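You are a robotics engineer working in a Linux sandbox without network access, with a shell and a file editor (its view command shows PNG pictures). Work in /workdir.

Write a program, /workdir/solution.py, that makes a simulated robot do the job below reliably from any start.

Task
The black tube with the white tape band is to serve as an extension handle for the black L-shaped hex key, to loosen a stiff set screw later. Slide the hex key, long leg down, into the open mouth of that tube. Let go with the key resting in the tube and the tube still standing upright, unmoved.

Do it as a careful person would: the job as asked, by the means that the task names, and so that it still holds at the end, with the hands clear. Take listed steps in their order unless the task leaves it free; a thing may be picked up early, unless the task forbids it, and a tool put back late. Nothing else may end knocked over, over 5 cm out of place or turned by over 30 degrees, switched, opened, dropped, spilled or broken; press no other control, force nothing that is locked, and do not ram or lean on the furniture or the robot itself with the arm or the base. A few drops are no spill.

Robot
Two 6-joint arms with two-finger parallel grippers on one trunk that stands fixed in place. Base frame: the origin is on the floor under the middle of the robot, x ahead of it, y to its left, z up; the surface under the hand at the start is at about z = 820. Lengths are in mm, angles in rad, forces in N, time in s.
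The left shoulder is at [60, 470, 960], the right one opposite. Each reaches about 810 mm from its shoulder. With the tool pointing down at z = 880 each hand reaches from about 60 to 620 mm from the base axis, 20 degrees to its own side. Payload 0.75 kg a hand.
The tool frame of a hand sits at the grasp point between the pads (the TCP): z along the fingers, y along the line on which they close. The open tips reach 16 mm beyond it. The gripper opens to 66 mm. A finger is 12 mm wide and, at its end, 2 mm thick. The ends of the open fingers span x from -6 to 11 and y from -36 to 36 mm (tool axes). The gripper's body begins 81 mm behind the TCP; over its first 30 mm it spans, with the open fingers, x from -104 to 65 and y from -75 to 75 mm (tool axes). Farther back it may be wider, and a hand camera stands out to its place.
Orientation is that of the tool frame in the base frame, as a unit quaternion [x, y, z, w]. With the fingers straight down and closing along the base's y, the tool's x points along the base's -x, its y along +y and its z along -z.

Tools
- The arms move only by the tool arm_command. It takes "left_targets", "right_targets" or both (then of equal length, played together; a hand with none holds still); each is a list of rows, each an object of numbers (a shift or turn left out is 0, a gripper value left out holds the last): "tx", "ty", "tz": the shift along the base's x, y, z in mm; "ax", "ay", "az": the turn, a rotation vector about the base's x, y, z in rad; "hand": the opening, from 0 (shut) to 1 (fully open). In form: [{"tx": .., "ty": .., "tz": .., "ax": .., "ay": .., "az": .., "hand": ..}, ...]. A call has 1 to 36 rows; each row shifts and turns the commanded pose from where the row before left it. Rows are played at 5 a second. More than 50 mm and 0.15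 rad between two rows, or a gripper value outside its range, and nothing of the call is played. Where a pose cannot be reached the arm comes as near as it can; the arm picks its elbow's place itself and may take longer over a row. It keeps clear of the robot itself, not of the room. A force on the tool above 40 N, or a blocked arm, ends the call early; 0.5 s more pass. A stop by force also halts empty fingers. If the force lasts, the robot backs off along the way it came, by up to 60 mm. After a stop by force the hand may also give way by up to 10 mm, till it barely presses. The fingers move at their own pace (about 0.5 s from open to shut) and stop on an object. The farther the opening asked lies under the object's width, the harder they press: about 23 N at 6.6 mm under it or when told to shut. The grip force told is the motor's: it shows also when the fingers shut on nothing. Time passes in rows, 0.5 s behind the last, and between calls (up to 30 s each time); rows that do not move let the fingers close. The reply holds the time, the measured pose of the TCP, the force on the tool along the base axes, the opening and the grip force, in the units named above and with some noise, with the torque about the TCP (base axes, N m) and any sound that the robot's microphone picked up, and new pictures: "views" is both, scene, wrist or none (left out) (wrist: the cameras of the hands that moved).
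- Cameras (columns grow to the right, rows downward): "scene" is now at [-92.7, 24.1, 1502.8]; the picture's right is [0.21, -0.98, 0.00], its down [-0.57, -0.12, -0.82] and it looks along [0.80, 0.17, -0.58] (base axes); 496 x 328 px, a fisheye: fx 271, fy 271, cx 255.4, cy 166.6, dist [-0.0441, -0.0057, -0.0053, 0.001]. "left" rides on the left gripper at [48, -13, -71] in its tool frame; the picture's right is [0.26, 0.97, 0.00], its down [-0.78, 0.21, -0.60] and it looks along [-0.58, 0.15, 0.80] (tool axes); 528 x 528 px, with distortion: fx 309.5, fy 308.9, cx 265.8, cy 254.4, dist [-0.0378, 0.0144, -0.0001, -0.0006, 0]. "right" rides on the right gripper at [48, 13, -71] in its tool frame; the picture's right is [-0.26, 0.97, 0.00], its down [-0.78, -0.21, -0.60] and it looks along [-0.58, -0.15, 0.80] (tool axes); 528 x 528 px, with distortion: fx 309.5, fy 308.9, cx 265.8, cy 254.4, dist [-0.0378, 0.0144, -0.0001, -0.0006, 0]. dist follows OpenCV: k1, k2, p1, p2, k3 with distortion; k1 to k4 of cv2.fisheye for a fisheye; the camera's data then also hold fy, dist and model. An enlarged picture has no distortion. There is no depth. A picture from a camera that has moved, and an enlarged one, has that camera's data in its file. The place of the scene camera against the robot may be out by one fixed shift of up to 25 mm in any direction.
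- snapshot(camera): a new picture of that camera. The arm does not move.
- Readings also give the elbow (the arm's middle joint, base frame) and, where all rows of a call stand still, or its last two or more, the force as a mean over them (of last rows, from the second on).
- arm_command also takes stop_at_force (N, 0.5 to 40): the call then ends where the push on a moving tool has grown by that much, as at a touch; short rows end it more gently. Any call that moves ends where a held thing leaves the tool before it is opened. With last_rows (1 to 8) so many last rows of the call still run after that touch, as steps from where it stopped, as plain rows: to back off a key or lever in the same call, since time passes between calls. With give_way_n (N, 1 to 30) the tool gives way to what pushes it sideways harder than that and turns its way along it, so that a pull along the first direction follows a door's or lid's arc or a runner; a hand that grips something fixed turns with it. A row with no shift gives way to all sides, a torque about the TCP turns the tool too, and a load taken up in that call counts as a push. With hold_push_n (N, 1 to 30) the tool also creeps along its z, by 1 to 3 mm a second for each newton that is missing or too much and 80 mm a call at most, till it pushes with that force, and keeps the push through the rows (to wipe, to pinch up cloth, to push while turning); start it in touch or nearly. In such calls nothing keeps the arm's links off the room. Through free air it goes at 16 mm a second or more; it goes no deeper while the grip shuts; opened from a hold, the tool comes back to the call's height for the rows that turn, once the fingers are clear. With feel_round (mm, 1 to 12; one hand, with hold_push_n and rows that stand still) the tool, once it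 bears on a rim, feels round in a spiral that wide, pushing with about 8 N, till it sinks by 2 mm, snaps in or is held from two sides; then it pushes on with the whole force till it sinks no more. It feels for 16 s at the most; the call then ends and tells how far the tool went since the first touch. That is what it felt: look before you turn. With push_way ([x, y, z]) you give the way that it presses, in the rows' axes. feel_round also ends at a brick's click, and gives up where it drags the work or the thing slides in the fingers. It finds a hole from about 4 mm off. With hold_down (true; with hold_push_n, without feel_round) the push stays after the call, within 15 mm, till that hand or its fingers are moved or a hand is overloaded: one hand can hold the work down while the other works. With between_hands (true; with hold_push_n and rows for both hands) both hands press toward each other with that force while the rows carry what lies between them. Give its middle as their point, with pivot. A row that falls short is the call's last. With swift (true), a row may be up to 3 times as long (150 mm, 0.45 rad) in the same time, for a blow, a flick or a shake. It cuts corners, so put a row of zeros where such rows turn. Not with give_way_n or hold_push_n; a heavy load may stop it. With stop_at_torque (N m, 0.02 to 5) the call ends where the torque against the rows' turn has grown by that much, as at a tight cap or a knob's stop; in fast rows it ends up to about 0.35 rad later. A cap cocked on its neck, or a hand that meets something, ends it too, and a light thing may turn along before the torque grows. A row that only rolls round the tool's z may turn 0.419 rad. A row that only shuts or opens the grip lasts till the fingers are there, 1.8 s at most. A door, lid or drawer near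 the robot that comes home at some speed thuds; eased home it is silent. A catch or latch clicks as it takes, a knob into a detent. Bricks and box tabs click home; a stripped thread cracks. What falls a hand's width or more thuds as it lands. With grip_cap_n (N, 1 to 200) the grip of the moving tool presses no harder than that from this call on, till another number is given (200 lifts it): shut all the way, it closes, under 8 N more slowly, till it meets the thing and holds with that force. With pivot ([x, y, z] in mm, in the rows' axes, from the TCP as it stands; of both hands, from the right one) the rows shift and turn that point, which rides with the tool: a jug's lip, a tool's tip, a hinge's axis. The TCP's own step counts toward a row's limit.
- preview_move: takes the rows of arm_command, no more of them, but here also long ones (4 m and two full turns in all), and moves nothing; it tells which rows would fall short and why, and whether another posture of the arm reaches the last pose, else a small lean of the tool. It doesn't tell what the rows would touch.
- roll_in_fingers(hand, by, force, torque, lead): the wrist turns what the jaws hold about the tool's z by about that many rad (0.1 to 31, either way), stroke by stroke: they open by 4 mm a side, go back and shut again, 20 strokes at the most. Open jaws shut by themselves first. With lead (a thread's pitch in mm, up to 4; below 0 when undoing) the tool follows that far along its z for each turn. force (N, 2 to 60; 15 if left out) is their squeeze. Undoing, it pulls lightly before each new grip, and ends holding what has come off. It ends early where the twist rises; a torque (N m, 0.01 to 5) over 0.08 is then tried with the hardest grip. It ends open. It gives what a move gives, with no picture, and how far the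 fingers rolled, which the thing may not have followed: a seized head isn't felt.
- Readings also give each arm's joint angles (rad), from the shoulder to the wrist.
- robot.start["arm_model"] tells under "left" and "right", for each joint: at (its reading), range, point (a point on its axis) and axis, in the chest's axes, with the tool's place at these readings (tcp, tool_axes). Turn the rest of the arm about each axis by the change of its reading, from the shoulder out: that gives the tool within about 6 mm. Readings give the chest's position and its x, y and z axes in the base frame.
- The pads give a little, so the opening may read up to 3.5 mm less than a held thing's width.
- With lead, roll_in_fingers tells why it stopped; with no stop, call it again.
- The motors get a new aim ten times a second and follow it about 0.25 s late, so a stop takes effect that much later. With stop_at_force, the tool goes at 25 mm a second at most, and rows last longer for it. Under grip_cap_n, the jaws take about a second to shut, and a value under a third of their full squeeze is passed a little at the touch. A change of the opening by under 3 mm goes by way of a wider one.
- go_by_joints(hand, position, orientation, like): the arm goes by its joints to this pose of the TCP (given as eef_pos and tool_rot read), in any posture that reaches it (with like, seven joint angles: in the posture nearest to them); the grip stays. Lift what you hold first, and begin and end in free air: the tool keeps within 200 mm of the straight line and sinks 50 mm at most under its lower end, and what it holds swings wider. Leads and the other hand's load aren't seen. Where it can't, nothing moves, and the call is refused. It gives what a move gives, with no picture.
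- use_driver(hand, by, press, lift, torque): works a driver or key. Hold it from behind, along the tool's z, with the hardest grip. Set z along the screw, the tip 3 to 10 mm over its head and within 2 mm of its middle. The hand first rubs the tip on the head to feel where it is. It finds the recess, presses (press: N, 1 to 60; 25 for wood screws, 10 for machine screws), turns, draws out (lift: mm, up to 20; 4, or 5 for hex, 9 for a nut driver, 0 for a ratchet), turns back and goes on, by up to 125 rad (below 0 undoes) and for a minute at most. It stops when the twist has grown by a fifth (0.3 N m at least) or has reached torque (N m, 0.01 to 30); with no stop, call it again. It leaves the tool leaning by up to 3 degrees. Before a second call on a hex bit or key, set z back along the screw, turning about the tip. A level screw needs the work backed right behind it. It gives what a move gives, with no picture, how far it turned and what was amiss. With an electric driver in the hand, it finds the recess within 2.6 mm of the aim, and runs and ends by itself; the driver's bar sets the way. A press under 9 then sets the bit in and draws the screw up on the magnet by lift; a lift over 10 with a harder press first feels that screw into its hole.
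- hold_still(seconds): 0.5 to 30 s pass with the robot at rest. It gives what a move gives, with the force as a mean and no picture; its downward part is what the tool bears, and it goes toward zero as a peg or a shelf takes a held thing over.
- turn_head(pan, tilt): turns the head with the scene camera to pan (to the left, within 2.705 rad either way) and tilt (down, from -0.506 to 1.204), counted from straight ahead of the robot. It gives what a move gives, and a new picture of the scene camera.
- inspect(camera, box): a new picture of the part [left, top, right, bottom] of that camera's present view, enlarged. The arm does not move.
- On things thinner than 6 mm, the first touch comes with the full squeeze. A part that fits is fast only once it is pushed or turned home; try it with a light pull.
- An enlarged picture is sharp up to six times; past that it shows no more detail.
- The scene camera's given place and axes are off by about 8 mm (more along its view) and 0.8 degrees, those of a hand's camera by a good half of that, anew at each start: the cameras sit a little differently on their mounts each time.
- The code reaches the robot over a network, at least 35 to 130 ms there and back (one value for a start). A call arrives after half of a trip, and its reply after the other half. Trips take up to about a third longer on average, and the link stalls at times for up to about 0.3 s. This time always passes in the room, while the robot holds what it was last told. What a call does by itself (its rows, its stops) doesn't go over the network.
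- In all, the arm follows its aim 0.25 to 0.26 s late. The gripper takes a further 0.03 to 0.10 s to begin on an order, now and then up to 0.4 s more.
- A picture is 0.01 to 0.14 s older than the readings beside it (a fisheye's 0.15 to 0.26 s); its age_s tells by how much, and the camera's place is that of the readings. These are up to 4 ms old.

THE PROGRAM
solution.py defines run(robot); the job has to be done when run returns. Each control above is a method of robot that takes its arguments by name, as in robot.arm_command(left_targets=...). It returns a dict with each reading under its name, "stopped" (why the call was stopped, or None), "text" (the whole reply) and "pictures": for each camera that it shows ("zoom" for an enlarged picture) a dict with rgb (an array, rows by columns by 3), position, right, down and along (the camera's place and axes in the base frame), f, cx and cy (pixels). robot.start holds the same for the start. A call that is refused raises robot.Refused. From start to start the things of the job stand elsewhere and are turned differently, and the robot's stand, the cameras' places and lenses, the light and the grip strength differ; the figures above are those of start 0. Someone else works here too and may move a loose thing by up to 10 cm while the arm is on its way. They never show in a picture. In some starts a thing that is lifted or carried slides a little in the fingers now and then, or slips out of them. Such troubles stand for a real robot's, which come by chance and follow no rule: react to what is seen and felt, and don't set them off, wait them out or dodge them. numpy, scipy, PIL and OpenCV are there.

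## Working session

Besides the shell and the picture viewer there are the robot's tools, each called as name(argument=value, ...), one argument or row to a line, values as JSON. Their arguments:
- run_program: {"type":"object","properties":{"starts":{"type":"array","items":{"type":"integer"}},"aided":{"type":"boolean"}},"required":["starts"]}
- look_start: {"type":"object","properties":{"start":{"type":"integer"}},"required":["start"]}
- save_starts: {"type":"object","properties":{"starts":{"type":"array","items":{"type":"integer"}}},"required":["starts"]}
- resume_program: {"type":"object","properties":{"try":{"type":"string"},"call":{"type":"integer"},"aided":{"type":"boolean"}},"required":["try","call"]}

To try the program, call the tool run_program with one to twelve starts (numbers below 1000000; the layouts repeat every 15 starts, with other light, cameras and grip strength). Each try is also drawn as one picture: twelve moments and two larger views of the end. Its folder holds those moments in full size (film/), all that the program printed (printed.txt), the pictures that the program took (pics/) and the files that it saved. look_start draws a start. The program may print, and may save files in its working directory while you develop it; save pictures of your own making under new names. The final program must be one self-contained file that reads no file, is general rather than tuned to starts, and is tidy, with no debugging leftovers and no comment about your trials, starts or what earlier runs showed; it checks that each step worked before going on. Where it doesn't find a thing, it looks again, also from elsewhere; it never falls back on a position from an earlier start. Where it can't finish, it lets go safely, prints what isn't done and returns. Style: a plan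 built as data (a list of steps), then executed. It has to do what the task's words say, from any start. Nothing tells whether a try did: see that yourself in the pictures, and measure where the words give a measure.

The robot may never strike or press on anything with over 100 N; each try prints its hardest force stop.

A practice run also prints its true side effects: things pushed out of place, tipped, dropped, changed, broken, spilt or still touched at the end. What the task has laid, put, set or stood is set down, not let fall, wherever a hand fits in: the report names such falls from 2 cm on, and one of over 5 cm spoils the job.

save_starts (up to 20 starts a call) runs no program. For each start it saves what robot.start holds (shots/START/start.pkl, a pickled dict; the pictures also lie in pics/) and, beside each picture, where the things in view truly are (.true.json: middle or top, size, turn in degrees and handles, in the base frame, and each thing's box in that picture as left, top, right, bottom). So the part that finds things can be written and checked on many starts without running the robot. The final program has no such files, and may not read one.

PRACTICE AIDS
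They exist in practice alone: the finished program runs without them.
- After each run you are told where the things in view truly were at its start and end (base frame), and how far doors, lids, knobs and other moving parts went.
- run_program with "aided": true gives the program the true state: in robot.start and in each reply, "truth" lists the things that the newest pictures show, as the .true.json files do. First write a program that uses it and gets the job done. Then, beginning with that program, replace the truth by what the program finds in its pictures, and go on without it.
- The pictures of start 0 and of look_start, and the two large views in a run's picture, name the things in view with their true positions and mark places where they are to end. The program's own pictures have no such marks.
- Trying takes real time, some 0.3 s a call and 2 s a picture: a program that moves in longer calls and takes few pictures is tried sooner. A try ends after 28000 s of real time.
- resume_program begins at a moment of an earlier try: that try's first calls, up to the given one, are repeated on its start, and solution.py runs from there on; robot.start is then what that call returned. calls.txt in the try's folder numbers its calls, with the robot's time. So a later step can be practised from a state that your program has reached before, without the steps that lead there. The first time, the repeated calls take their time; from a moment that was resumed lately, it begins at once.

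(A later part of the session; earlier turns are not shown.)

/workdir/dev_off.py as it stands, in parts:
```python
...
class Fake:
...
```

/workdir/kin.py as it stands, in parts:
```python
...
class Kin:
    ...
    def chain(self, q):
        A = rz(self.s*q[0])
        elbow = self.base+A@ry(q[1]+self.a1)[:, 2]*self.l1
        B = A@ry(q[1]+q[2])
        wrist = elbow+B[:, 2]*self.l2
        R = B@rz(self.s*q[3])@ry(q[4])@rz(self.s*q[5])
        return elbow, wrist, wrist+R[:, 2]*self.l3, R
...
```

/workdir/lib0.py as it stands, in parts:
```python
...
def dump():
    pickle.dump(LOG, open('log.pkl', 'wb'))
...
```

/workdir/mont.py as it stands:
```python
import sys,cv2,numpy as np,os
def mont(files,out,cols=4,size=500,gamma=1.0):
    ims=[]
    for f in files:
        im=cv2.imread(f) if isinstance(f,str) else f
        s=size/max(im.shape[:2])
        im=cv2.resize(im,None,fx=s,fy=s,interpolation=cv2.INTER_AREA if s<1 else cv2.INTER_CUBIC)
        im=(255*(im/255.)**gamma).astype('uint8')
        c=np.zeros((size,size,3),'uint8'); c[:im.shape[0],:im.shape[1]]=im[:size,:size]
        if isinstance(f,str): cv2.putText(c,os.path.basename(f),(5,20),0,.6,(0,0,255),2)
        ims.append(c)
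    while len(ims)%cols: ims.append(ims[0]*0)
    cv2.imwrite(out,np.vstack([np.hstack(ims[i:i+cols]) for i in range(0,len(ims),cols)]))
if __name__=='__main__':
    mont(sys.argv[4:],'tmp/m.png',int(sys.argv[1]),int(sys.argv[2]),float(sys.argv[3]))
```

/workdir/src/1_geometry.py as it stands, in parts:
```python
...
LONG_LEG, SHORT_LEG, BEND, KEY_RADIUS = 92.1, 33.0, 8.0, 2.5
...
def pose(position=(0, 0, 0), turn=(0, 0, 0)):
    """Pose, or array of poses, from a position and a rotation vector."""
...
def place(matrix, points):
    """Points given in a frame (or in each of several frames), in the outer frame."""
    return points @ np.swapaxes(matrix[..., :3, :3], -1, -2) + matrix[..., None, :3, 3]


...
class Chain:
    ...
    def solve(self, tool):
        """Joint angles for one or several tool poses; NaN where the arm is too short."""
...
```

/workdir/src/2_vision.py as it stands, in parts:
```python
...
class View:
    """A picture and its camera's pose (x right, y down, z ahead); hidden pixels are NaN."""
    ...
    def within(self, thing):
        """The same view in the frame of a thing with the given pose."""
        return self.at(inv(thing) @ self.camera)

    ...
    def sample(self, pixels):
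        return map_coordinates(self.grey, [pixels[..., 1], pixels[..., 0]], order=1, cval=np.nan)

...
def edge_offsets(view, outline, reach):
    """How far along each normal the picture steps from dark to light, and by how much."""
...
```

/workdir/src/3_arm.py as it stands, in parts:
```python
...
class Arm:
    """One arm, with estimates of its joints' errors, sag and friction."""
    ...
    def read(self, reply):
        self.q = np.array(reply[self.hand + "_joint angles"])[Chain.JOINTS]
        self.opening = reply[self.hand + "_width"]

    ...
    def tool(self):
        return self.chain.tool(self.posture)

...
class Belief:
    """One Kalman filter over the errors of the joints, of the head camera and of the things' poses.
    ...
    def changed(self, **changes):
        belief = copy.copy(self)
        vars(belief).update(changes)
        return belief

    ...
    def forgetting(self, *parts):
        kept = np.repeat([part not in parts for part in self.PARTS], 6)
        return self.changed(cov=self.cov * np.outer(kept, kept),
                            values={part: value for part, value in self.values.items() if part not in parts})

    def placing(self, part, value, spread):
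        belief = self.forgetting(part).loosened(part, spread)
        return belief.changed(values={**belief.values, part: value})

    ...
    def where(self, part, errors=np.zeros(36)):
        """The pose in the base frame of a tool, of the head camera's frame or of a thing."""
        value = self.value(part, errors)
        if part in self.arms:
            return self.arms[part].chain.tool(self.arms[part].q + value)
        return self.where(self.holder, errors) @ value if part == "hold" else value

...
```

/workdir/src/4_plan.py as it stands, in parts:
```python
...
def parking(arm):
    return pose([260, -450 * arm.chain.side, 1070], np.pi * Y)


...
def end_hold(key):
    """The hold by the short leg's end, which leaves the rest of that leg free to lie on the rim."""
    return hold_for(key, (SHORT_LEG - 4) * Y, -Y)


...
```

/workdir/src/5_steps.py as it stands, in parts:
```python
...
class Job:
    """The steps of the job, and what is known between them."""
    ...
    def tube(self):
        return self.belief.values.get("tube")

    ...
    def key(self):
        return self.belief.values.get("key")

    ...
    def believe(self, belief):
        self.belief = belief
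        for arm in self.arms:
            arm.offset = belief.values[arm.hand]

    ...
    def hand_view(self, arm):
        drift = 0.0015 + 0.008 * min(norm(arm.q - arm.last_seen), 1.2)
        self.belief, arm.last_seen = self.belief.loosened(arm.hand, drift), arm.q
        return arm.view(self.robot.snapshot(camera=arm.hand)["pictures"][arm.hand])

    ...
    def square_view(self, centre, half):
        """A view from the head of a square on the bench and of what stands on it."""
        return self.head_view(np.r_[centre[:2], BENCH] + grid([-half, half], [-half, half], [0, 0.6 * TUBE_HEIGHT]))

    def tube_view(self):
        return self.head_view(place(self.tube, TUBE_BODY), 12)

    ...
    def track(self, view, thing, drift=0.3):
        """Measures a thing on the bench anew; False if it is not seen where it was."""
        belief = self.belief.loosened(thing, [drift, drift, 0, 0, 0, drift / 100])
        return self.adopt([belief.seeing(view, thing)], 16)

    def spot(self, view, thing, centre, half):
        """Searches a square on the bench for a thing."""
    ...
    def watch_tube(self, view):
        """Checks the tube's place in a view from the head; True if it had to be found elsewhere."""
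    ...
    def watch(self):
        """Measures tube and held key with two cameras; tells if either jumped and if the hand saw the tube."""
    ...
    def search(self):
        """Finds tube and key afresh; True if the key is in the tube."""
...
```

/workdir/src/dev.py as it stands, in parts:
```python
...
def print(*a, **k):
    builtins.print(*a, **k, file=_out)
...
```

```bash
cd /workdir && cat runs/032_start84/printed.txt; python - <<'EOF'
import glob
print(open('runs/032_start84/calls.txt').read().replace('\n',' | '))
print(sorted(x.split('/')[-1] for x in glob.glob('runs/032_start84/pics/*.png')))
EOF
python mont.py 3 520 1 runs/034_start81/sees/010_head.jpg runs/034_start81/sees/011_head.jpg runs/034_start84/sees/098_head.jpg
```

```text
Setback at 'take the key': the fingers missed the key.
Setback at 'take the key': the key is not in the fingers.
Setback at 'free the hands': stopped in row 2 (left hand): the held thing left the tool; the commanded pose is now the measured one.
Setback at 'turn the key upright': stopped in row 36 (left hand): the held thing left the tool; the commanded pose is now the measured one.
Setback at 'slide the key in': the tube is not where it stood.
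Done: the key hangs in the upright tube.
1 2.8 s turn_head | 2 6.3 s arm_command | 3 7.2 s go_by_joints | 4 11.1 s arm_command | 5 11.9 s go_by_joints | 6 12.0 s inspect | 7 12.2 s inspect | 8 23.5 s arm_command | 9 23.6 s snapshot | 10 24.5 s inspect | 11 24.9 s inspect | 12 28.9 s arm_command | 13 30.3 s arm_command | 14 30.5 s inspect | 15 30.7 s snapshot | 16 32.4 s arm_command | 17 32.5 s snapshot | 18 34.1 s arm_command | 19 35.2 s arm_command | 20 35.3 s snapshot | 21 36.9 s arm_command | 22 38.1 s arm_command | 23 39.1 s arm_command | 24 40.3 s arm_command | 25 41.9 s arm_command | 26 44.0 s arm_command | 27 50.9 s arm_command | 28 51.0 s inspect | 29 51.2 s inspect | 30 62.9 s arm_command | 31 63.0 s snapshot | 32 63.2 s inspect | 33 63.6 s inspect | 34 68.0 s arm_command | 35 69.0 s arm_command | 36 69.1 s inspect | 37 69.4 s snapshot | 38 70.9 s arm_command | 39 71.1 s snapshot | 40 72.7 s arm_command | 41 73.7 s arm_command | 42 73.9 s snapshot | 43 75.7 s arm_command | 44 77.0 s arm_command | 45 77.8 s arm_command | 46 79.1 s arm_command | 47 81.1 s arm_command | 48 81.3 s snapshot | 49 81.4 s inspect | 50 89.5 s arm_command | 51 89.7 s snapshot | 52 89.8 s inspect | 53 92.2 s arm_command | 54 93.9 s arm_command | 55 94.7 s arm_command | 56 95.9 s arm_command | 57 98.0 s arm_command | 58 102.1 s arm_command | 59 102.2 s snapshot | 60 102.4 s inspect | 61 102.8 s inspect | 62 107.1 s arm_command | 63 108.1 s arm_command | 64 108.2 s inspect | 65 108.6 s snapshot | 66 110.3 s arm_command | 67 110.4 s snapshot | 68 111.8 s arm_command | 69 112.9 s arm_command | 70 113.9 s arm_command | 71 114.0 s snapshot | 72 115.7 s arm_command | 73 116.5 s arm_command | 74 117.7 s arm_command | 75 119.8 s arm_command | 76 120.7 s arm_command | 77 122.8 s arm_command | 78 124.0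 s arm_command | 79 129.1 s arm_command | 80 129.9 s go_by_joints | 81 130.1 s inspect | 82 130.2 s inspect | 83 139.2 s arm_command | 84 139.4 s snapshot | 85 139.5 s inspect | 86 139.9 s inspect | 87 144.2 s arm_command | 88 145.3 s arm_command | 89 145.4 s inspect | 90 145.7 s snapshot | 91 147.4 s arm_command | 92 147.5 s snapshot | 93 149.2 s arm_command | 94 149.3 s snapshot | 95 151.1 s arm_command | 96 152.0 s arm_command | 97 153.2 s arm_command | 98 155.3 s arm_command | 99 155.4 s snapshot | 100 155.6 s inspect | 101 165.0 s arm_command | 102 167.3 s arm_command | 103 168.5 s arm_command | 104 172.0 s arm_command | 105 172.8 s go_by_joints | 106 173.0 s inspect | 107 173.1 s inspect | 108 181.8 s arm_command | 109 181.9 s snapshot | 110 182.1 s inspect | 111 182.4 s inspect | 112 186.5 s arm_command | 113 187.6 s arm_command | 114 187.8 s inspect | 115 188.0 s snapshot | 116 189.7 s arm_command | 117 189.8 s snapshot | 118 191.4 s arm_command | 119 192.5 s arm_command | 120 193.5 s arm_command | 121 194.6 s arm_command | 122 194.7 s snapshot | 123 196.5 s arm_command | 124 197.8 s arm_command | 125 198.6 s arm_command | 126 199.8 s arm_command | 127 201.9 s arm_command | 128 202.0 s snapshot | 129 202.2 s inspect | 130 207.1 s arm_command | 131 207.2 s snapshot | 132 207.4 s inspect | 133 209.7 s arm_command | 134 211.2 s arm_command | 135 212.2 s arm_command | 136 213.4 s arm_command | 137 215.5 s arm_command | 138 219.9 s arm_command | 139 220.1 s snapshot | 140 220.2 s inspect | 141 220.7 s inspect | 142 224.9 s arm_command | 143 226.1 s arm_command | 144 226.2 s inspect | 145 226.4 s snapshot | 146 228.2 s arm_command | 147 228.3 s snapshot | 148 230.0 s arm_command | 149 230.1 s snapshot | 150 231.8 s arm_command | 151 232.8 s arm_command | 152 233.6 s arm_command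 | 153 234.9 s arm_command | 154 236.9 s arm_command | 155 237.0 s snapshot | 156 237.2 s inspect | 157 246.3 s arm_command | 158 248.7 s arm_command | 159 248.9 s snapshot | 160 249.0 s inspect | 161 252.6 s arm_command | 162 252.7 s snapshot | 163 252.9 s inspect | 164 259.0 s arm_command | 165 259.1 s snapshot | 166 259.3 s inspect | 167 269.4 s arm_command | 168 269.5 s snapshot | 169 269.7 s inspect | 170 272.5 s arm_command | 171 272.6 s snapshot | 172 272.8 s inspect | 173 274.9 s arm_command | 174 275.0 s snapshot | 175 275.2 s inspect | 176 277.4 s arm_command | 177 277.5 s snapshot | 178 277.6 s inspect | 179 278.1 s inspect | 180 281.6 s arm_command | 181 281.7 s snapshot | 182 281.9 s inspect | 183 291.7 s arm_command | 184 291.8 s snapshot | 185 292.0 s inspect | 186 301.5 s arm_command | 187 301.7 s snapshot | 188 301.9 s inspect | 189 304.6 s arm_command | 190 304.7 s snapshot | 191 304.9 s inspect | 192 307.0 s arm_command | 193 307.1 s snapshot | 194 307.3 s inspect | 195 309.4 s arm_command | 196 309.6 s snapshot | 197 309.8 s inspect | 198 311.9 s arm_command | 199 312.1 s snapshot | 200 312.3 s inspect | 201 314.4 s arm_command | 202 314.5 s snapshot | 203 314.7 s inspect | 204 317.0 s arm_command | 205 317.1 s snapshot | 206 317.3 s inspect | 207 320.1 s arm_command | 208 322.4 s arm_command | 209 322.5 s inspect | 210 322.7 s snapshot | 211 336.2 s arm_command | 212 336.3 s inspect | 213 336.7 s inspect | 
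['000_left.png', '000_right.png', '000_scene.png', '001_scene.png', '007_zoom.png', '008_zoom.png', '011_left.png', '012_zoom.png', '013_zoom.png', '017_zoom.png', '018_left.png', '020_left.png', '024_left.png', '034_zoom.png', '035_zoom.png', '038_left.png', '039_zoom.png', '040_zoom.png', '044_zoom.png', '045_left.png', '047_left.png', '051_left.png', '058_left.png', '059_zoom.png', '062_left.png', '063_zoom.png', '072_left.png', '073_zoom.png', '074_zoom.png', '078_zoom.png', '079_left.png', '081_left.png', '086_left.png', '098_zoom.png', '099_zoom.png', '102_left.png', '103_zoom.png', '104_zoom.png', '107_zoom.png', '108_left.png', '111_left.png', '113_left.png', '119_left.png', '120_zoom.png', '127_zoom.png', '128_zoom.png', '131_left.png', '132_zoom.png', '133_zoom.png', '136_zoom.png', '137_left.png', '139_left.png', '145_left.png', '152_left.png', '153_zoom.png', '155_left.png', '156_zoom.png', '164_left.png', '165_zoom.png', '166_zoom.png', '170_zoom.png', '171_left.png', '173_left.png', '175_left.png', '182_left.png', '183_zoom.png', '186_left.png', '187_zoom.png', '190_left.png', '191_zoom.png', '193_left.png', '194_zoom.png', '197_left.png', '198_zoom.png', '200_left.png', '201_zoom.png', '203_left.png', '204_zoom.png', '206_left.png', '207_zoom.png', '208_zoom.png', '210_left.png', '211_zoom.png', '214_left.png', '215_zoom.png', '217_left.png', '218_zoom.png', '220_left.png', '221_zoom.png', '223_left.png', '225_zoom.png', '227_left.png', '228_zoom.png', '230_left.png', '231_zoom.png', '233_left.png', '234_zoom.png', '236_left.png', '237_zoom.png', '240_zoom.png', '241_left.png', '244_zoom.png', '245_zoom.png']
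```

View /workdir/tmp/m.png

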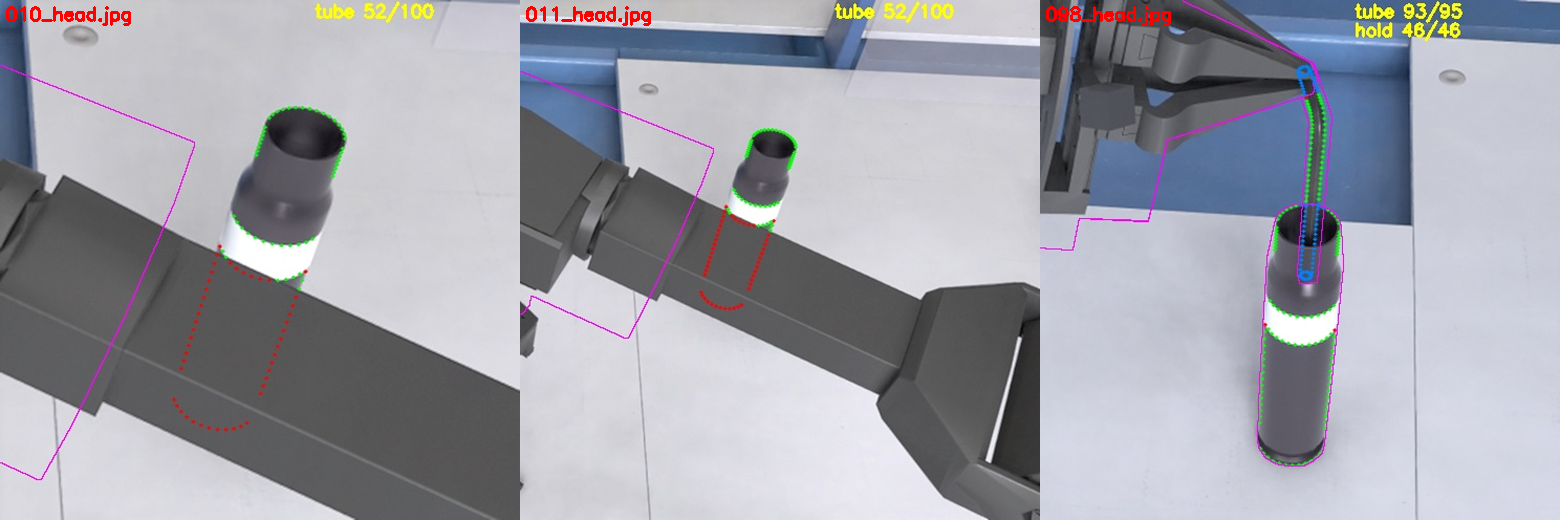

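```bash
cd /workdir && P=runs/032_start84/pics; python mont.py 4 400 0.7 $P/201_zoom.png $P/204_zoom.png $P/207_zoom.png $P/208_zoom.png $P/200_left.png $P/203_left.png $P/206_left.png $P/210_left.png $P/211_zoom.png $P/215_zoom.png $P/218_zoom.png $P/221_zoom.png; python - <<'EOF'
from dev_off import *
def dbg(*a): pass
r = Fake(81); a = Arm(r, 'right'); print(a.chain.links, a.chain.shoulder, a.chain.kink)
print(r.start['arm_model']['right']['point'])
EOF
```

```text
(np.float64(305.8306394068456), np.float64(300.02543225533395), np.float64(199.81203667447065)) [  60. -470.  960.] 0.19601474710796774
[[60.0, -470.0, -48.0], [60.0, -470.0, 0.0], [60.0, -470.0, 0.0], [101.9, -436.6, 301.1], [258.1, -311.9, 294.0], [336.2, -249.5, 290.5], [335.3, -250.3, 185.7]]
```

View /workdir/tmp/m.png

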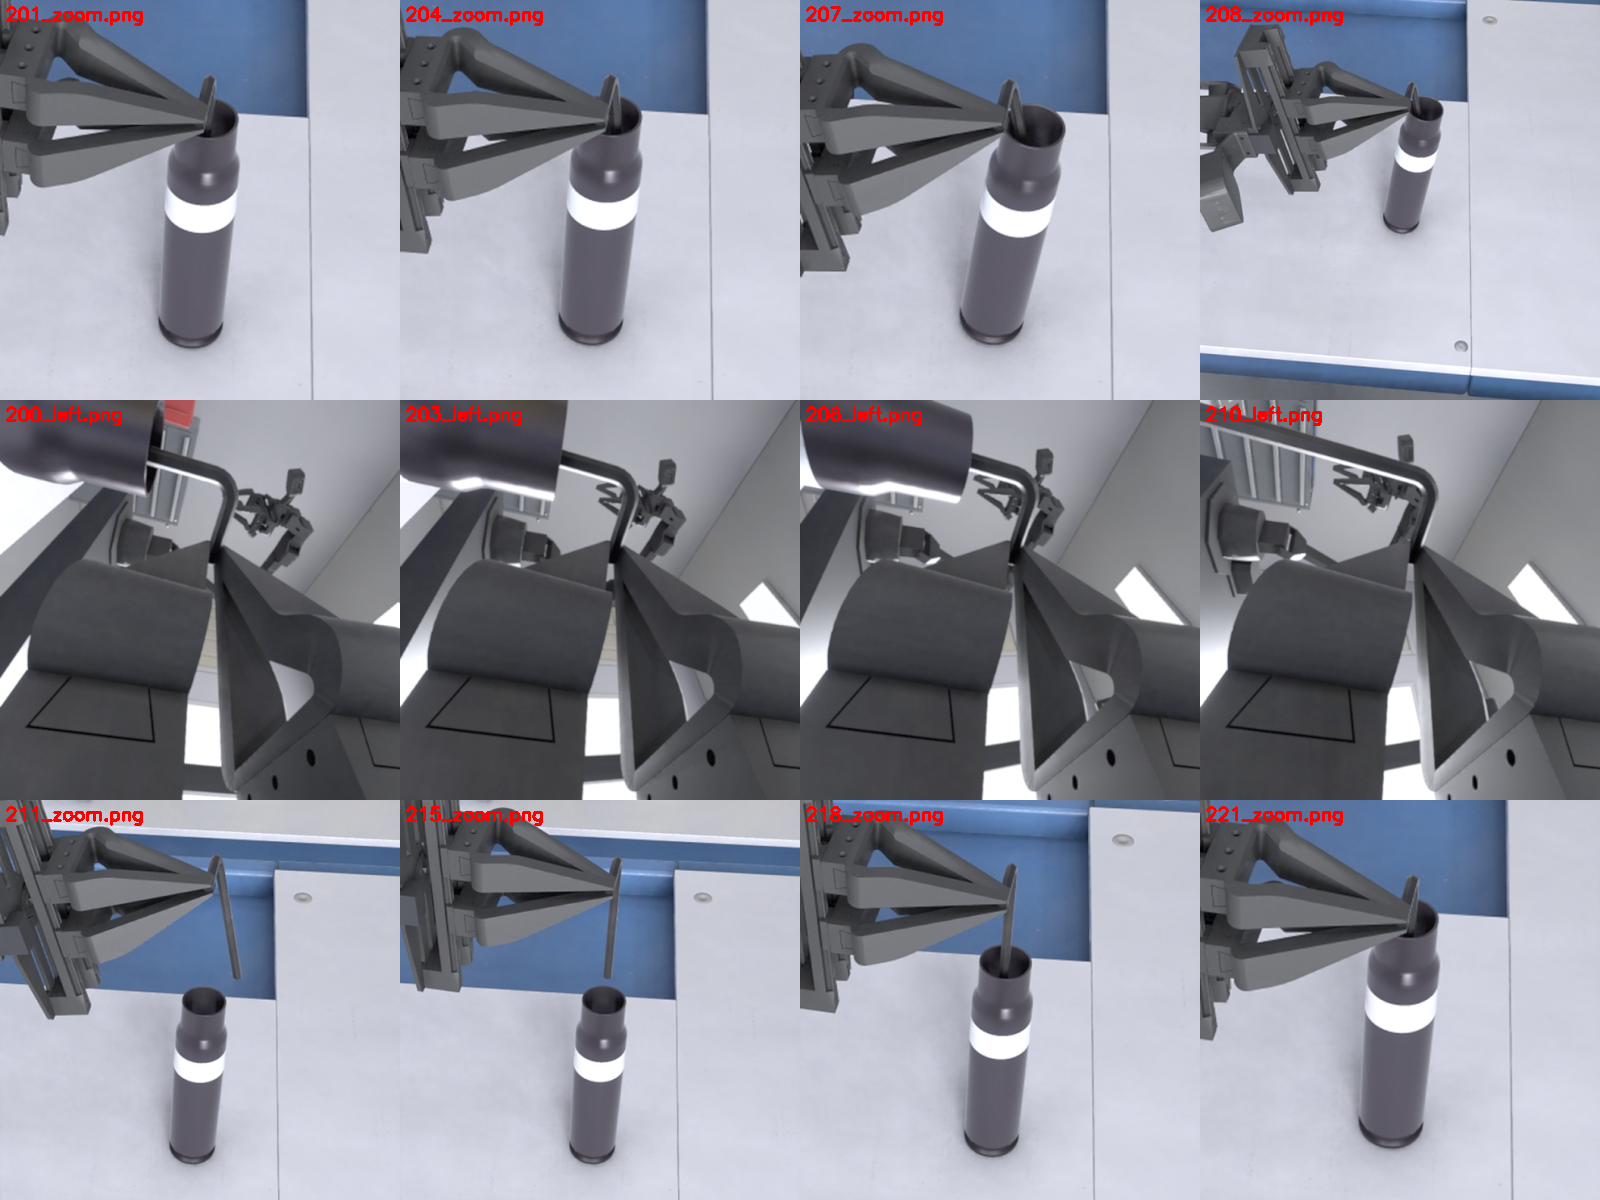

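```bash
cd /workdir && cat runs/032_start84/pics/200_left.json; echo; cat runs/032_start84/pics/201_zoom.json; echo; cat o22.py; ls runs/032_start84; python - <<'EOF'
import pickle
l = pickle.load(open('runs/034_start84/log.pkl','rb'))
for n,(name,kw,r) in enumerate(l):
    if name=='snapshot': print({k:v for k,v in r['pictures']['left'].items() if k!='rgb'}); break
EOF
```

```text
{"position": [453.2, 86.7, 986.8], "right": [0.2424, -0.0348, 0.9696], "down": [-0.6953, 0.6908, 0.1987], "along": [-0.6766, -0.7222, 0.1433], "f": 309.5, "cx": 265.8, "cy": 254.4, "fy": 308.9, "dist": [-0.0378, 0.0144, -0.0001, -0.0006, 0], "model": "radial", "age_s": 0.045}
{"position": [-105.9, 10.1, 1477.1], "right": [0.0997, -0.995, 0.0], "down": [-0.748, -0.075, -0.6595], "along": [0.6562, 0.0658, -0.7517], "f": 1850.3, "cx": 97.6, "cy": 325.9, "age_s": 0.157}
# replays logged runs; for every key search prints best hits/seen with and without the colour mask
exec(open('dev_off.py').read())
dbg = lambda *a: None
class Replay:
    class Refused(Exception): pass
    def __init__(s, log): s.log, s.start, s.i = log, log[0][2], 0
    def __getattr__(s, name):
        def call(**kw):
            s.i += 1
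            if name != 'arm_command':
                while s.i < len(s.log) and s.log[s.i][0] == 'arm_command': s.i += 1
            elif s.i < len(s.log) and s.log[s.i][0] != name: s.i -= 1
            if s.i >= min(len(s.log), LIMIT) or s.log[s.i][0] != name: raise KeyboardInterrupt(f'{s.i} {name}')
            return s.log[s.i][2]
        return call
_spot = Job.spot
def spot(self, view, thing, centre, half):
    if thing == 'key':
        tr = [self.belief.placing(thing, g, self.ANYWHERE).seeing(view, thing) for g in key_guesses(self.belief.uncluttered(view, thing), centre, half)]
        OUT.append('%d%s [%s]' % (RB.i, view.eye[0], ' '.join('%d/%d(%d)' % (f.hits, f.seen, b.seeing(view.colourless(), 'key')[1].hits) for b, f in sorted(tr, key=lambda t: -t[1].score))))
    return _spot(self, view, thing, centre, half)
Job.spot = spot
_check = Job.check
def check(self):
    c = self.tube[:3, 3]; _check(self); self.spot(self.square_view(c, 200), 'key', c, 200)
PLAN[-1] = PLAN[-1]._replace(action=check)
_print = print; LIMIT = int(sys.argv[1])
for n in sys.argv[2:]:
    OUT = []; RB = Replay(pickle.load(open(f'runs/{n}/log.pkl', 'rb'))); print = lambda *a: None
    try: run(RB)
    except KeyboardInterrupt as e: pass
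    _print(n, *OUT)
calls.txt
film
film.png
pics
printed.txt
solution.py
{'position': array([ 552.3,  142.8, 1045.6]), 'right': array([ 0.103 , -0.9947, -0.0051]), 'down': array([-0.7972, -0.0856,  0.5976]), 'along': array([-0.5949, -0.0575, -0.8018]), 'f': 309.5, 'cx': 265.8, 'cy': 254.4, 'fy': 308.9, 'dist': array([-0.0378,  0.0144, -0.0001, -0.0006,  0.    ]), 'model': 'radial', 'age_s': 0.028}
```

save_starts(
  starts=[84],
)

```text
shots/84: start.pkl, pics/000_scene.true.json, pics/000_right.true.json, pics/000_left.true.json
```

```bash
cd /workdir && grep -n "watch\|steer" runs/034_start84/out.txt | cut -c1-200 | tail -20
```

```text
27:54 t84 watch - hyp 0/2 0.89 (47 40) w4.3 grip [ 67.3 -28.6  14.6] roll -0.4 piv -170.4 e-t [0. 0. 0.] tilt 1 None
29:57 t91 watch - hyp 0/2 1.00 (120 115) w4.3 grip [ 67.5 -28.7  14.3] roll -0.0 piv 160.2 e-t [0. 0. 0.] tilt 1 None
37:82 t120 watch - hyp 0/2 0.99 (127 122) w4.6 grip [ 2.3  0.  14.2] roll 0.1 piv -0.3 e-t [0. 0. 0.] tilt 0 None
40:86 t133 watch T hyp 1/2 0.99 (44 125) w4.2 grip [ 2.5  0.1 14.3] roll 5.0 piv -2.8 e-t [0. 0. 0.] tilt 86 None
42:89 t136 watch T hyp 0/2 0.98 (137 133) w4.2 grip [ 2.5  0.1 15.1] roll 5.1 piv -1.9 e-t [0. 0. 0.] tilt 88 None
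44:92 t142 watch - hyp 1/2 0.94 (124 134) w4.2 grip [ 2.5  0.  15.2] roll 7.2 piv -1.4 e-t [0. 0. 0.] tilt 88 None
45:     steer 114.1 [ 0.1 -0.4 -2.4] [ 0.3 -3.5]
47:95 t145 watch T hyp 1/2 0.90 (64 90) w4.2 grip [ 2.6 -0.  14.6] roll 11.1 piv -0.2 e-t [0. 0. 0.] tilt 86 None
48:     steer 66 [-1.  -0.1  1.6] [ 0.5 -6.4]
49:98 t147 watch T hyp 0/2 0.96 (87 83) w4.2 grip [ 2.7 -0.1 14.6] roll 11.0 piv -0.1 e-t [0. 0. 0.] tilt 90 None
50:     steer 66 [-0.3 -1.1 -6.3] [-1.  -0.9]
51:101 t150 watch T hyp 0/2 0.95 (47 43) w4.2 grip [ 2.7 -0.1 14.2] roll 11.1 piv -0.1 e-t [0. 0. 0.] tilt 90 None
52:     steer 24 [ 0.7 -0.3 -0.1] [0.8 0.3]
53:104 t152 watch T hyp 0/2 1.00 (15 11) w4.1 grip [ 2.7 -0.1 14.3] roll 11.1 piv -0.1 e-t [0. 0. 0.] tilt 90 None
54:     steer 2.5 [ 0.1  0.8 -0.8] [0.  1.3]
```

```bash
cd /workdir && cat > o24.py <<'EOF'
exec(open('dev_off.py').read())
from PIL import Image
P = 'runs/032_start84/pics/'
def pic(name):
    d = json.load(open(P+name+'.json')); d['rgb'] = np.array(Image.open(P+name+'.png').convert('RGB')); return d
SEES = []
def dbg(what, *a):
    if what == 'see': SEES.append((CUR, a[0].within(pose(a[2].mean[:3], a[2].mean[3:])), a[1], a[2]))
    if what == 'trials': print('    trials', [(round(t[0]), round(t[1], 2), np.degrees(np.arcsin(t[2].values['hold'][2, 0])).round(1), np.degrees(np.arctan2(t[2].values['hold'][2, 1], -t[2].values['hold'][0, 1])).round(1)) for t in a[0]])
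class R:
    Refused = Exception
    def __init__(s):
        s.start = Fake(84).start; s.queue = []
    def turn_head(s, **k): return {'pictures': {'scene': pic('001_scene')}}
    def inspect(s, **k):
        global CUR; CUR = s.queue.pop(0); return {'pictures': {'zoom': pic(CUR)}}
    def snapshot(s, **k):
        global CUR; CUR = s.queue.pop(0); return {'pictures': {'left': pic(CUR)}}
r = R(); CUR = ''; job = Job(r); arm = job.arm = job.arms[0]
nominal = View('left', r.start['pictures']['left']).within(arm.chain.tool(arm.q)).camera
for a in job.arms: a.q = a.chain.solve(parking(a))
def at(name, opening):
    q = arm.chain.solve(View('left', pic(name)).camera @ inv(nominal)); arm.q = q; arm.opening = opening
r.queue = ['127_zoom', '128_zoom']; job.search(); print(job.tube[:3, 3], job.key[:3, 3])
at('164_left', 28); r.queue = ['164_left', '165_zoom', '166_zoom']
hand = job.hand_view(arm); job.watch_tube(job.tube_view()); job.track(hand, 'tube', 0.)
job.believe(job.belief.placing('key', job.key, job.ANYWHERE))
print(job.spot(job.square_view(job.key[:3, 3], 170), 'key', job.key[:3, 3], 170), job.track(hand, 'key'))
for n in ['171_left', '173_left', '175_left']:
    at(n, 18); r.queue = [n]; print(job.track(job.hand_view(arm), 'key'))
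hold = end_hold(job.key)
job.believe(job.belief.placing('hold', hold, [2, 0.3, 0.8, 0.03, 0.03, 0.015]).changed(holder='left').forgetting('key'))
for a, b in [(182, 183), (186, 187), (190, 191), (193, 194), (197, 198), (200, 201), (203, 204), (206, 207), (210, 211), (214, 215), (217, 218), (220, 221)]:
    at(f'{a}_left', 4.2); r.queue = [f'{a}_left', f'{b}_zoom', '208_zoom']
    print(a, 'q', arm.q)
    try: res = job.watch()
    except Setback as e: res = e
    k = job.belief.where('hold'); ends = place(k, np.outer([0, LONG_LEG], X)) - job.tube[:3, 3]
    print('   ', res, 'corner', ends[0], 'tip', ends[1][:2], 'off', np.degrees(arm.offset), [(t, f.hits, f.seen) for c, v, t, f in SEES if c in (f'{a}_left', f'{b}_zoom')][:4] if 0 else '')
os = __import__('os'); os.makedirs('tmp/s84', exist_ok=True)
pickle.dump(SEES, open('tmp/s84/sees.pkl', 'wb')) if 0 else None
EOF
python o24.py
```

```text
[415.59   4.03 820.17] [442.18 169.92 822.55]
True True
True
True
True
182 q [ 0.64  0.67  1.21 -0.01  1.22 -0.53]
    trials [(155, np.float64(1.0), np.float64(-0.4), np.float64(-0.1)), (150, np.float64(1.0), np.float64(-0.5), np.float64(-0.2))]
    (np.False_, False) corner [ 38.06 184.43  32.99] tip [-46.8  148.63] off [ 0.5  -0.17  0.41  0.11  1.79  0.54] 
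186 q [0.22 0.67 1.7  1.36 1.75 2.32]
    trials [(123, np.float64(0.82), np.float64(-0.5), np.float64(0.2)), (116, np.float64(0.81), np.float64(-0.6), np.float64(0.8))]
    (np.False_, False) corner [ -8.37 167.64 124.1 ] tip [ -8.7 168.5] off [ 0.28 -0.21  0.49  0.13  1.37  0.42] 
190 q [0.42 0.63 1.59 1.74 1.31 2.5 ]
    trials [(112, np.float64(0.81), np.float64(-0.7), np.float64(0.1)), (108, np.float64(0.81), np.float64(-0.8), np.float64(0.5))]
    (np.False_, True) corner [ 63.33  59.79 161.89] tip [60.22 62.54] off [ 0.12 -0.37  0.81  0.08  1.38  0.14] 
193 q [0.6  0.38 1.64 1.79 1.13 2.64]
    trials [(96, np.float64(0.71), np.float64(-0.8), np.float64(0.0)), (89, np.float64(0.71), np.float64(-0.8), np.float64(-0.6)), (45, np.float64(0.36), np.float64(25.8), np.float64(-17.7)), (47, np.float64(0.36), np.float64(25.9), np.float64(-6.6)), (43, np.float64(0.38), np.float64(25.1), np.float64(2.7)), (77, np.float64(0.71), np.float64(-0.7), np.float64(-2.0)), (82, np.float64(0.71), np.float64(-0.7), np.float64(-0.4)), (88, np.float64(0.72), np.float64(-0.8), np.float64(7.0)), (77, np.float64(0.69), np.float64(-0.8), np.float64(-3.8)), (86, np.float64(0.71), np.float64(-0.8), np.float64(-0.6)), (92, np.float64(0.71), np.float64(-0.9), np.float64(7.2)), (76, np.float64(0.71), np.float64(-0.8), np.float64(-4.1)), (81, np.float64(0.71), np.float64(-1.0), np.float64(-0.8)), (78, np.float64(0.66), np.float64(-1.1), np.float64(7.0)), (31, np.float64(0.38), np.float64(-27.5), np.float64(-15.3)), (29, np.float64(0.35), np.float64(-27.3), np.float64(-8.3)), (13, np.float64(0.26), np.float64(-28.9), np.float64(16.6))]
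    (np.False_, False) corner [ -1.31   1.37 270.  ] tip [-0.43  1.88] off [-0.06 -0.3   0.57 -0.1   1.58  0.1 ] 
197 q [0.6  0.46 1.68 1.85 1.17 2.49]
    trials [(62, np.float64(0.65), np.float64(-0.8), np.float64(0.0)), (59, np.float64(0.67), np.float64(-0.8), np.float64(0.8))]
    (np.False_, False) corner [  0.14   0.47 220.56] tip [0.74 0.41] off [-0.14 -0.22  0.61 -0.08  1.55  0.08] 
200 q [0.6  0.54 1.71 1.88 1.2  2.39]
    trials [(34, np.float64(0.59), np.float64(-0.8), np.float64(0.1)), (35, np.float64(0.7), np.float64(-8.4), np.float64(0.3))]
    (np.False_, False) corner [ -0.07   0.29 179.49] tip [ 1.86 12.5 ] off [-0.11 -0.24  0.65 -0.07  1.47  0.05] 
203 q [0.61 0.61 1.71 2.   1.32 2.3 ]
    trials [(27, np.float64(0.53), np.float64(-8.3), np.float64(0.2)), (28, np.float64(0.59), np.float64(-15.6), np.float64(0.6))]
    (np.False_, False) corner [  0.6    0.11 177.87] tip [ 1.97 11.7 ] off [-0.11 -0.22  0.67 -0.04  1.46  0.03] 
206 q [0.62 0.67 1.7  2.08 1.42 2.25]
    the tube is not where it stood corner [ -1.24   0.47 177.1 ] tip [-1.87  2.17] off [-0.11 -0.22  0.67 -0.04  1.46  0.03] 
210 q [0.62 0.48 1.67 2.05 1.32 2.44]
    trials [(43, np.float64(0.36), np.float64(-15.8), np.float64(-0.7)), (82, np.float64(0.67), np.float64(-2.9), np.float64(0.3)), (60, np.float64(0.64), np.float64(-2.7), np.float64(-4.6)), (75, np.float64(0.68), np.float64(-2.6), np.float64(0.6)), (61, np.float64(0.58), np.float64(-2.4), np.float64(7.5)), (63, np.float64(0.64), np.float64(-3.0), np.float64(-5.1)), (78, np.float64(0.67), np.float64(-2.8), np.float64(0.3)), (61, np.float64(0.55), np.float64(-2.4), np.float64(6.0)), (57, np.float64(0.62), np.float64(-3.4), np.float64(-6.4)), (71, np.float64(0.64), np.float64(-3.0), np.float64(0.3)), (58, np.float64(0.55), np.float64(-2.6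), np.float64(5.5)), (30, np.float64(0.41), np.float64(-26.9), np.float64(-11.1)), (40, np.float64(0.44), np.float64(-25.9), np.float64(-7.2)), (9, np.float64(0.22), np.float64(-28.8), np.float64(17.6)), (28, np.float64(0.4), np.float64(-42.6), np.float64(-13.0)), (28, np.float64(0.39), np.float64(-40.4), np.float64(-8.5)), (2, np.float64(0.21), np.float64(-42.7), np.float64(17.0))]
    (np.True_, False) corner [ -2.28  -0.47 268.55] tip [ -4.79 -19.22] off [-0.07 -0.26  0.64  0.04  1.42  0.05] 
214 q [0.61 0.4  1.63 1.82 1.17 2.61]
    trials [(95, np.float64(0.71), np.float64(-2.8), np.float64(0.4)), (90, np.float64(0.71), np.float64(-2.8), np.float64(0.4)), (45, np.float64(0.35), np.float64(20.9), np.float64(-18.4)), (39, np.float64(0.33), np.float64(22.8), np.float64(-6.9)), (43, np.float64(0.39), np.float64(23.0), np.float64(3.1)), (71, np.float64(0.69), np.float64(-2.6), np.float64(-2.2)), (80, np.float64(0.71), np.float64(-2.6), np.float64(0.5)), (81, np.float64(0.68), np.float64(-2.9), np.float64(7.7)), (74, np.float64(0.69), np.float64(-2.7), np.float64(-2.1)), (82, np.float64(0.66), np.float64(-2.9), np.float64(7.1)), (80, np.float64(0.65), np.float64(-3.0), np.float64(7.7)), (70, np.float64(0.69), np.float64(-2.9), np.float64(-2.0)), (79, np.float64(0.71), np.float64(-2.9), np.float64(0.4)), (74, np.float64(0.64), np.float64(-3.2), np.float64(7.4)), (24, np.float64(0.33), np.float64(-29.0), np.float64(-14.3)), (28, np.float64(0.38), np.float64(-27.5), np.float64(-7.2)), (16, np.float64(0.32), np.float64(-30.9), np.float64(16.7))]
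    (np.False_, False) corner [ -2.51  -1.07 266.83] tip [-2.07 -0.42] off [-0.07 -0.21  0.6   0.04  1.41  0.  ] 
217 q [0.6  0.47 1.68 1.88 1.21 2.48]
    trials [(65, np.float64(0.68), np.float64(-2.8), np.float64(0.4)), (61, np.float64(0.68), np.float64(-2.9), np.float64(0.9))]
    (np.False_, False) corner [ -1.36   0.76 222.1 ] tip [-0.87  0.73] off [-0.14 -0.09  0.61  0.06  1.36 -0.02] 
220 q [0.61 0.56 1.7  1.91 1.24 2.37]
    trials [(32, np.float64(0.56), np.float64(-2.8), np.float64(0.3)), (30, np.float64(0.63), np.float64(-11.1), np.float64(0.1))]
    (np.False_, False) corner [ -1.68  -0.87 181.33] tip [-1.38 -1.19] off [-0.19 -0.06  0.62  0.1   1.33 -0.04] 
```

```bash
cd /workdir && cat >> o24.py <<'EOF'
groups = {}
for c, view, thing, fit in SEES: groups.setdefault(c, {}).setdefault(thing, []).append((view, fit))
for c, things in groups.items():
    im = (255*(pic(c)['rgb'][..., ::-1]/255)**.7).astype('uint8'); y = 16
    K = 2; im = cv2.resize(im, None, fx=K, fy=K, interpolation=cv2.INTER_CUBIC)
    for thing, fits in things.items():
        view, fit = max(fits[:2], key=lambda p: p[1].score)
        o = Belief.OUTLINES[thing](view); off, st = edge_offsets(view, o, 2)
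        seen = np.isfinite(view.sample(o.pixels+3*o.normals)+view.sample(o.pixels-3*o.normals)) & o.used
        for p, s, h in zip(o.pixels, seen, (np.abs(off) < 1.2) & (st > 3)):
            if np.abs(p).max() < 3000: cv2.circle(im, tuple(((p*K+.5)*16).astype(int).tolist()), 25, (255, 128, 0) if not s else (0, 255, 0) if h else (0, 0, 255), -1, cv2.LINE_AA, 4)
        cv2.putText(im, '%s %d/%d' % (thing, fit.hits, fit.seen), (400, y*2), 0, 1, (0, 255, 255), 2); y += 18
    cv2.imwrite(f'tmp/s84/{c}.png', im[:600, :760] if 'left' in c else im)
EOF
python o24.py >/dev/null; cd tmp/s84; ls; cd ../..; python mont.py 3 600 1 tmp/s84/182_left.png tmp/s84/193_left.png tmp/s84/197_left.png tmp/s84/200_left.png tmp/s84/203_left.png tmp/s84/201_zoom.png
```

```text
128_zoom.png
165_zoom.png
166_zoom.png
171_left.png
173_left.png
175_left.png
183_zoom.png
187_zoom.png
191_zoom.png
194_zoom.png
198_zoom.png
201_zoom.png
204_zoom.png
207_zoom.png
208_zoom.png
211_zoom.png
215_zoom.png
218_zoom.png
221_zoom.png[ WARN:0@0.014] global loadsave.cpp:275 findDecoder imread_('tmp/s84/182_left.png'): can't open/read file: check file path/integrity
Traceback (most recent call last):
  File "/workdir/mont.py", line 15, in <module>
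    mont(sys.argv[4:],'tmp/m.png',int(sys.argv[1]),int(sys.argv[2]),float(sys.argv[3]))
    ~~~~^^^^^^^^^^^^^^^^^^^^^^^^^^^^^^^^^^^^^^^^^^^^^^^^^^^^^^^^^^^^^^^^^^^^^^^^^^^^^^^
  File "/workdir/mont.py", line 6, in mont
    s=size/max(im.shape[:2])
               ^^^^^^^^
AttributeError: 'NoneType' object has no attribute 'shape'
```

View /workdir/tmp/m.png

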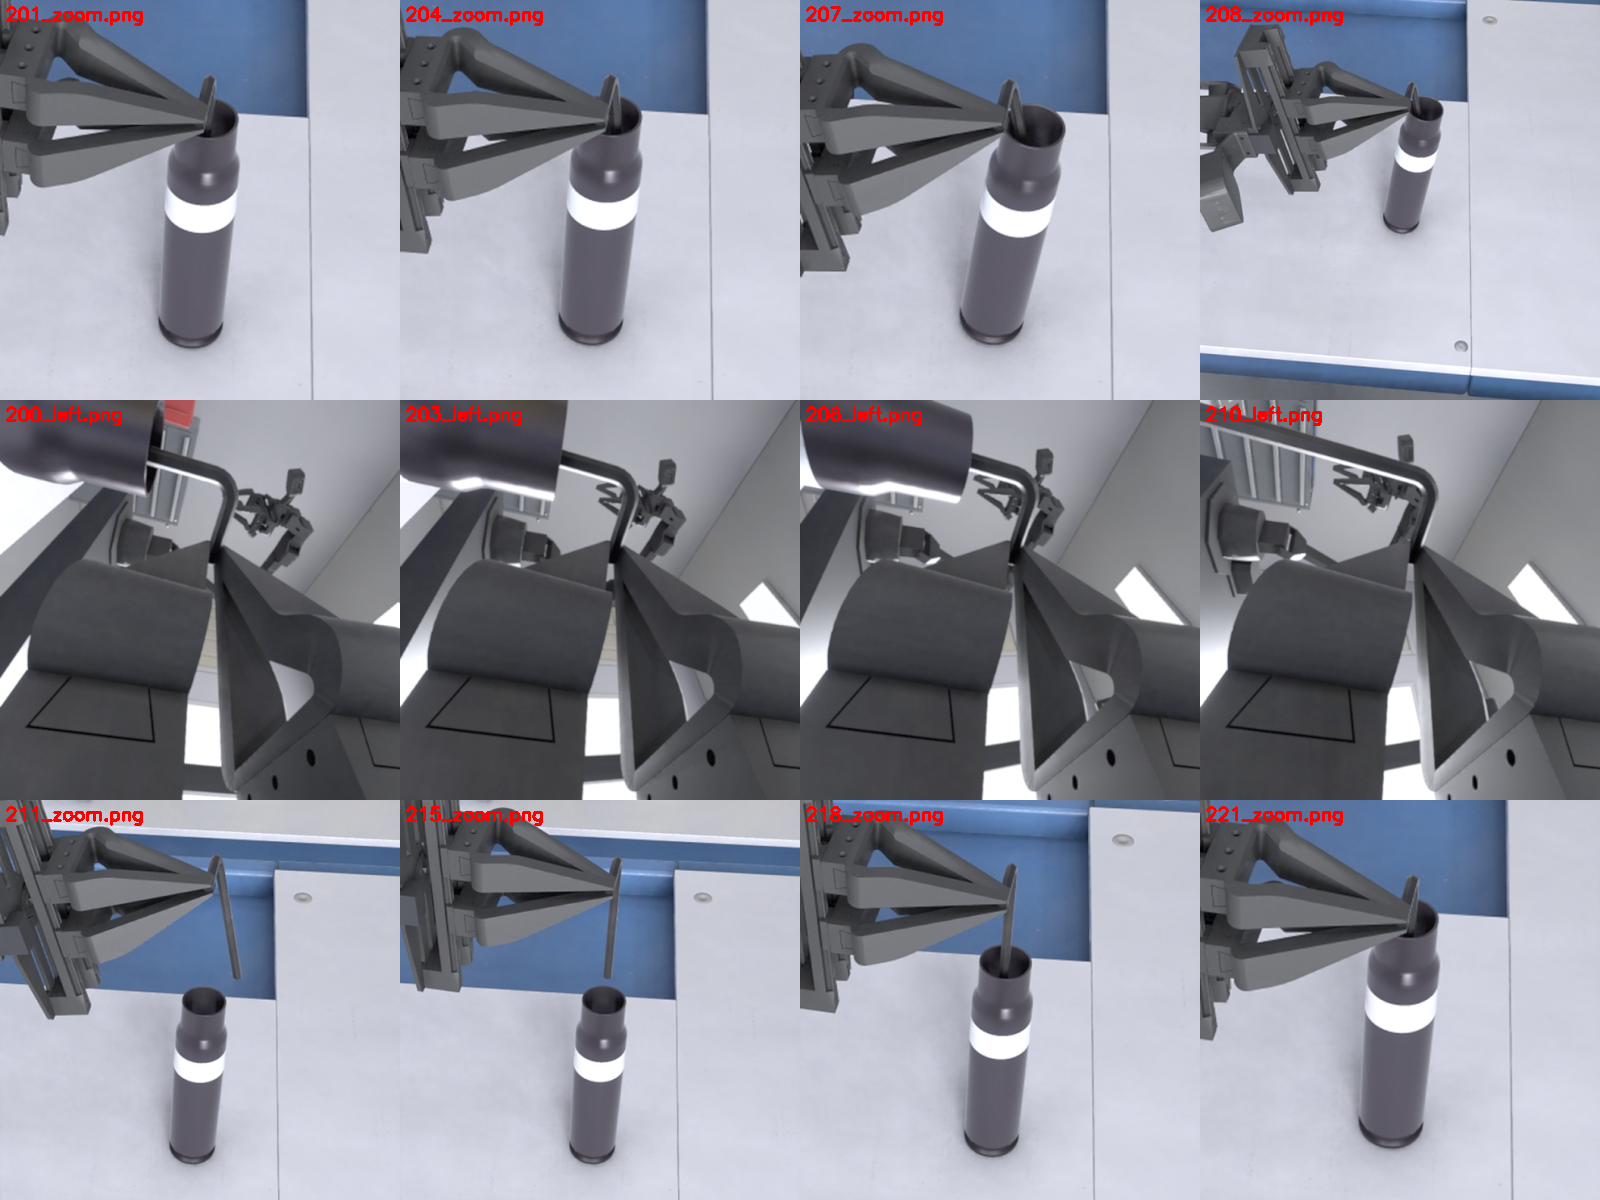

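```bash
cd /workdir && python - <<'EOF'
s = open('o24.py').read()
s = s.replace("SEES.append((CUR, a[0]", "SEES.append((LAST[a[0].eye], a[0]").replace("SEES = []", "SEES = []; LAST = {}")
s = s.replace("CUR = s.queue.pop(0); return {'pictures': {'zoom'", "CUR = LAST['head'] = s.queue.pop(0); return {'pictures': {'zoom'").replace("CUR = s.queue.pop(0); return {'pictures': {'left'", "CUR = LAST['left'] = s.queue.pop(0); return {'pictures': {'left'")
open('o24.py','w').write(s)
EOF
python o24.py >/dev/null; python mont.py 3 600 1 tmp/s84/182_left.png tmp/s84/193_left.png tmp/s84/197_left.png tmp/s84/200_left.png tmp/s84/203_left.png tmp/s84/201_zoom.png
```

```text
(no output)
```

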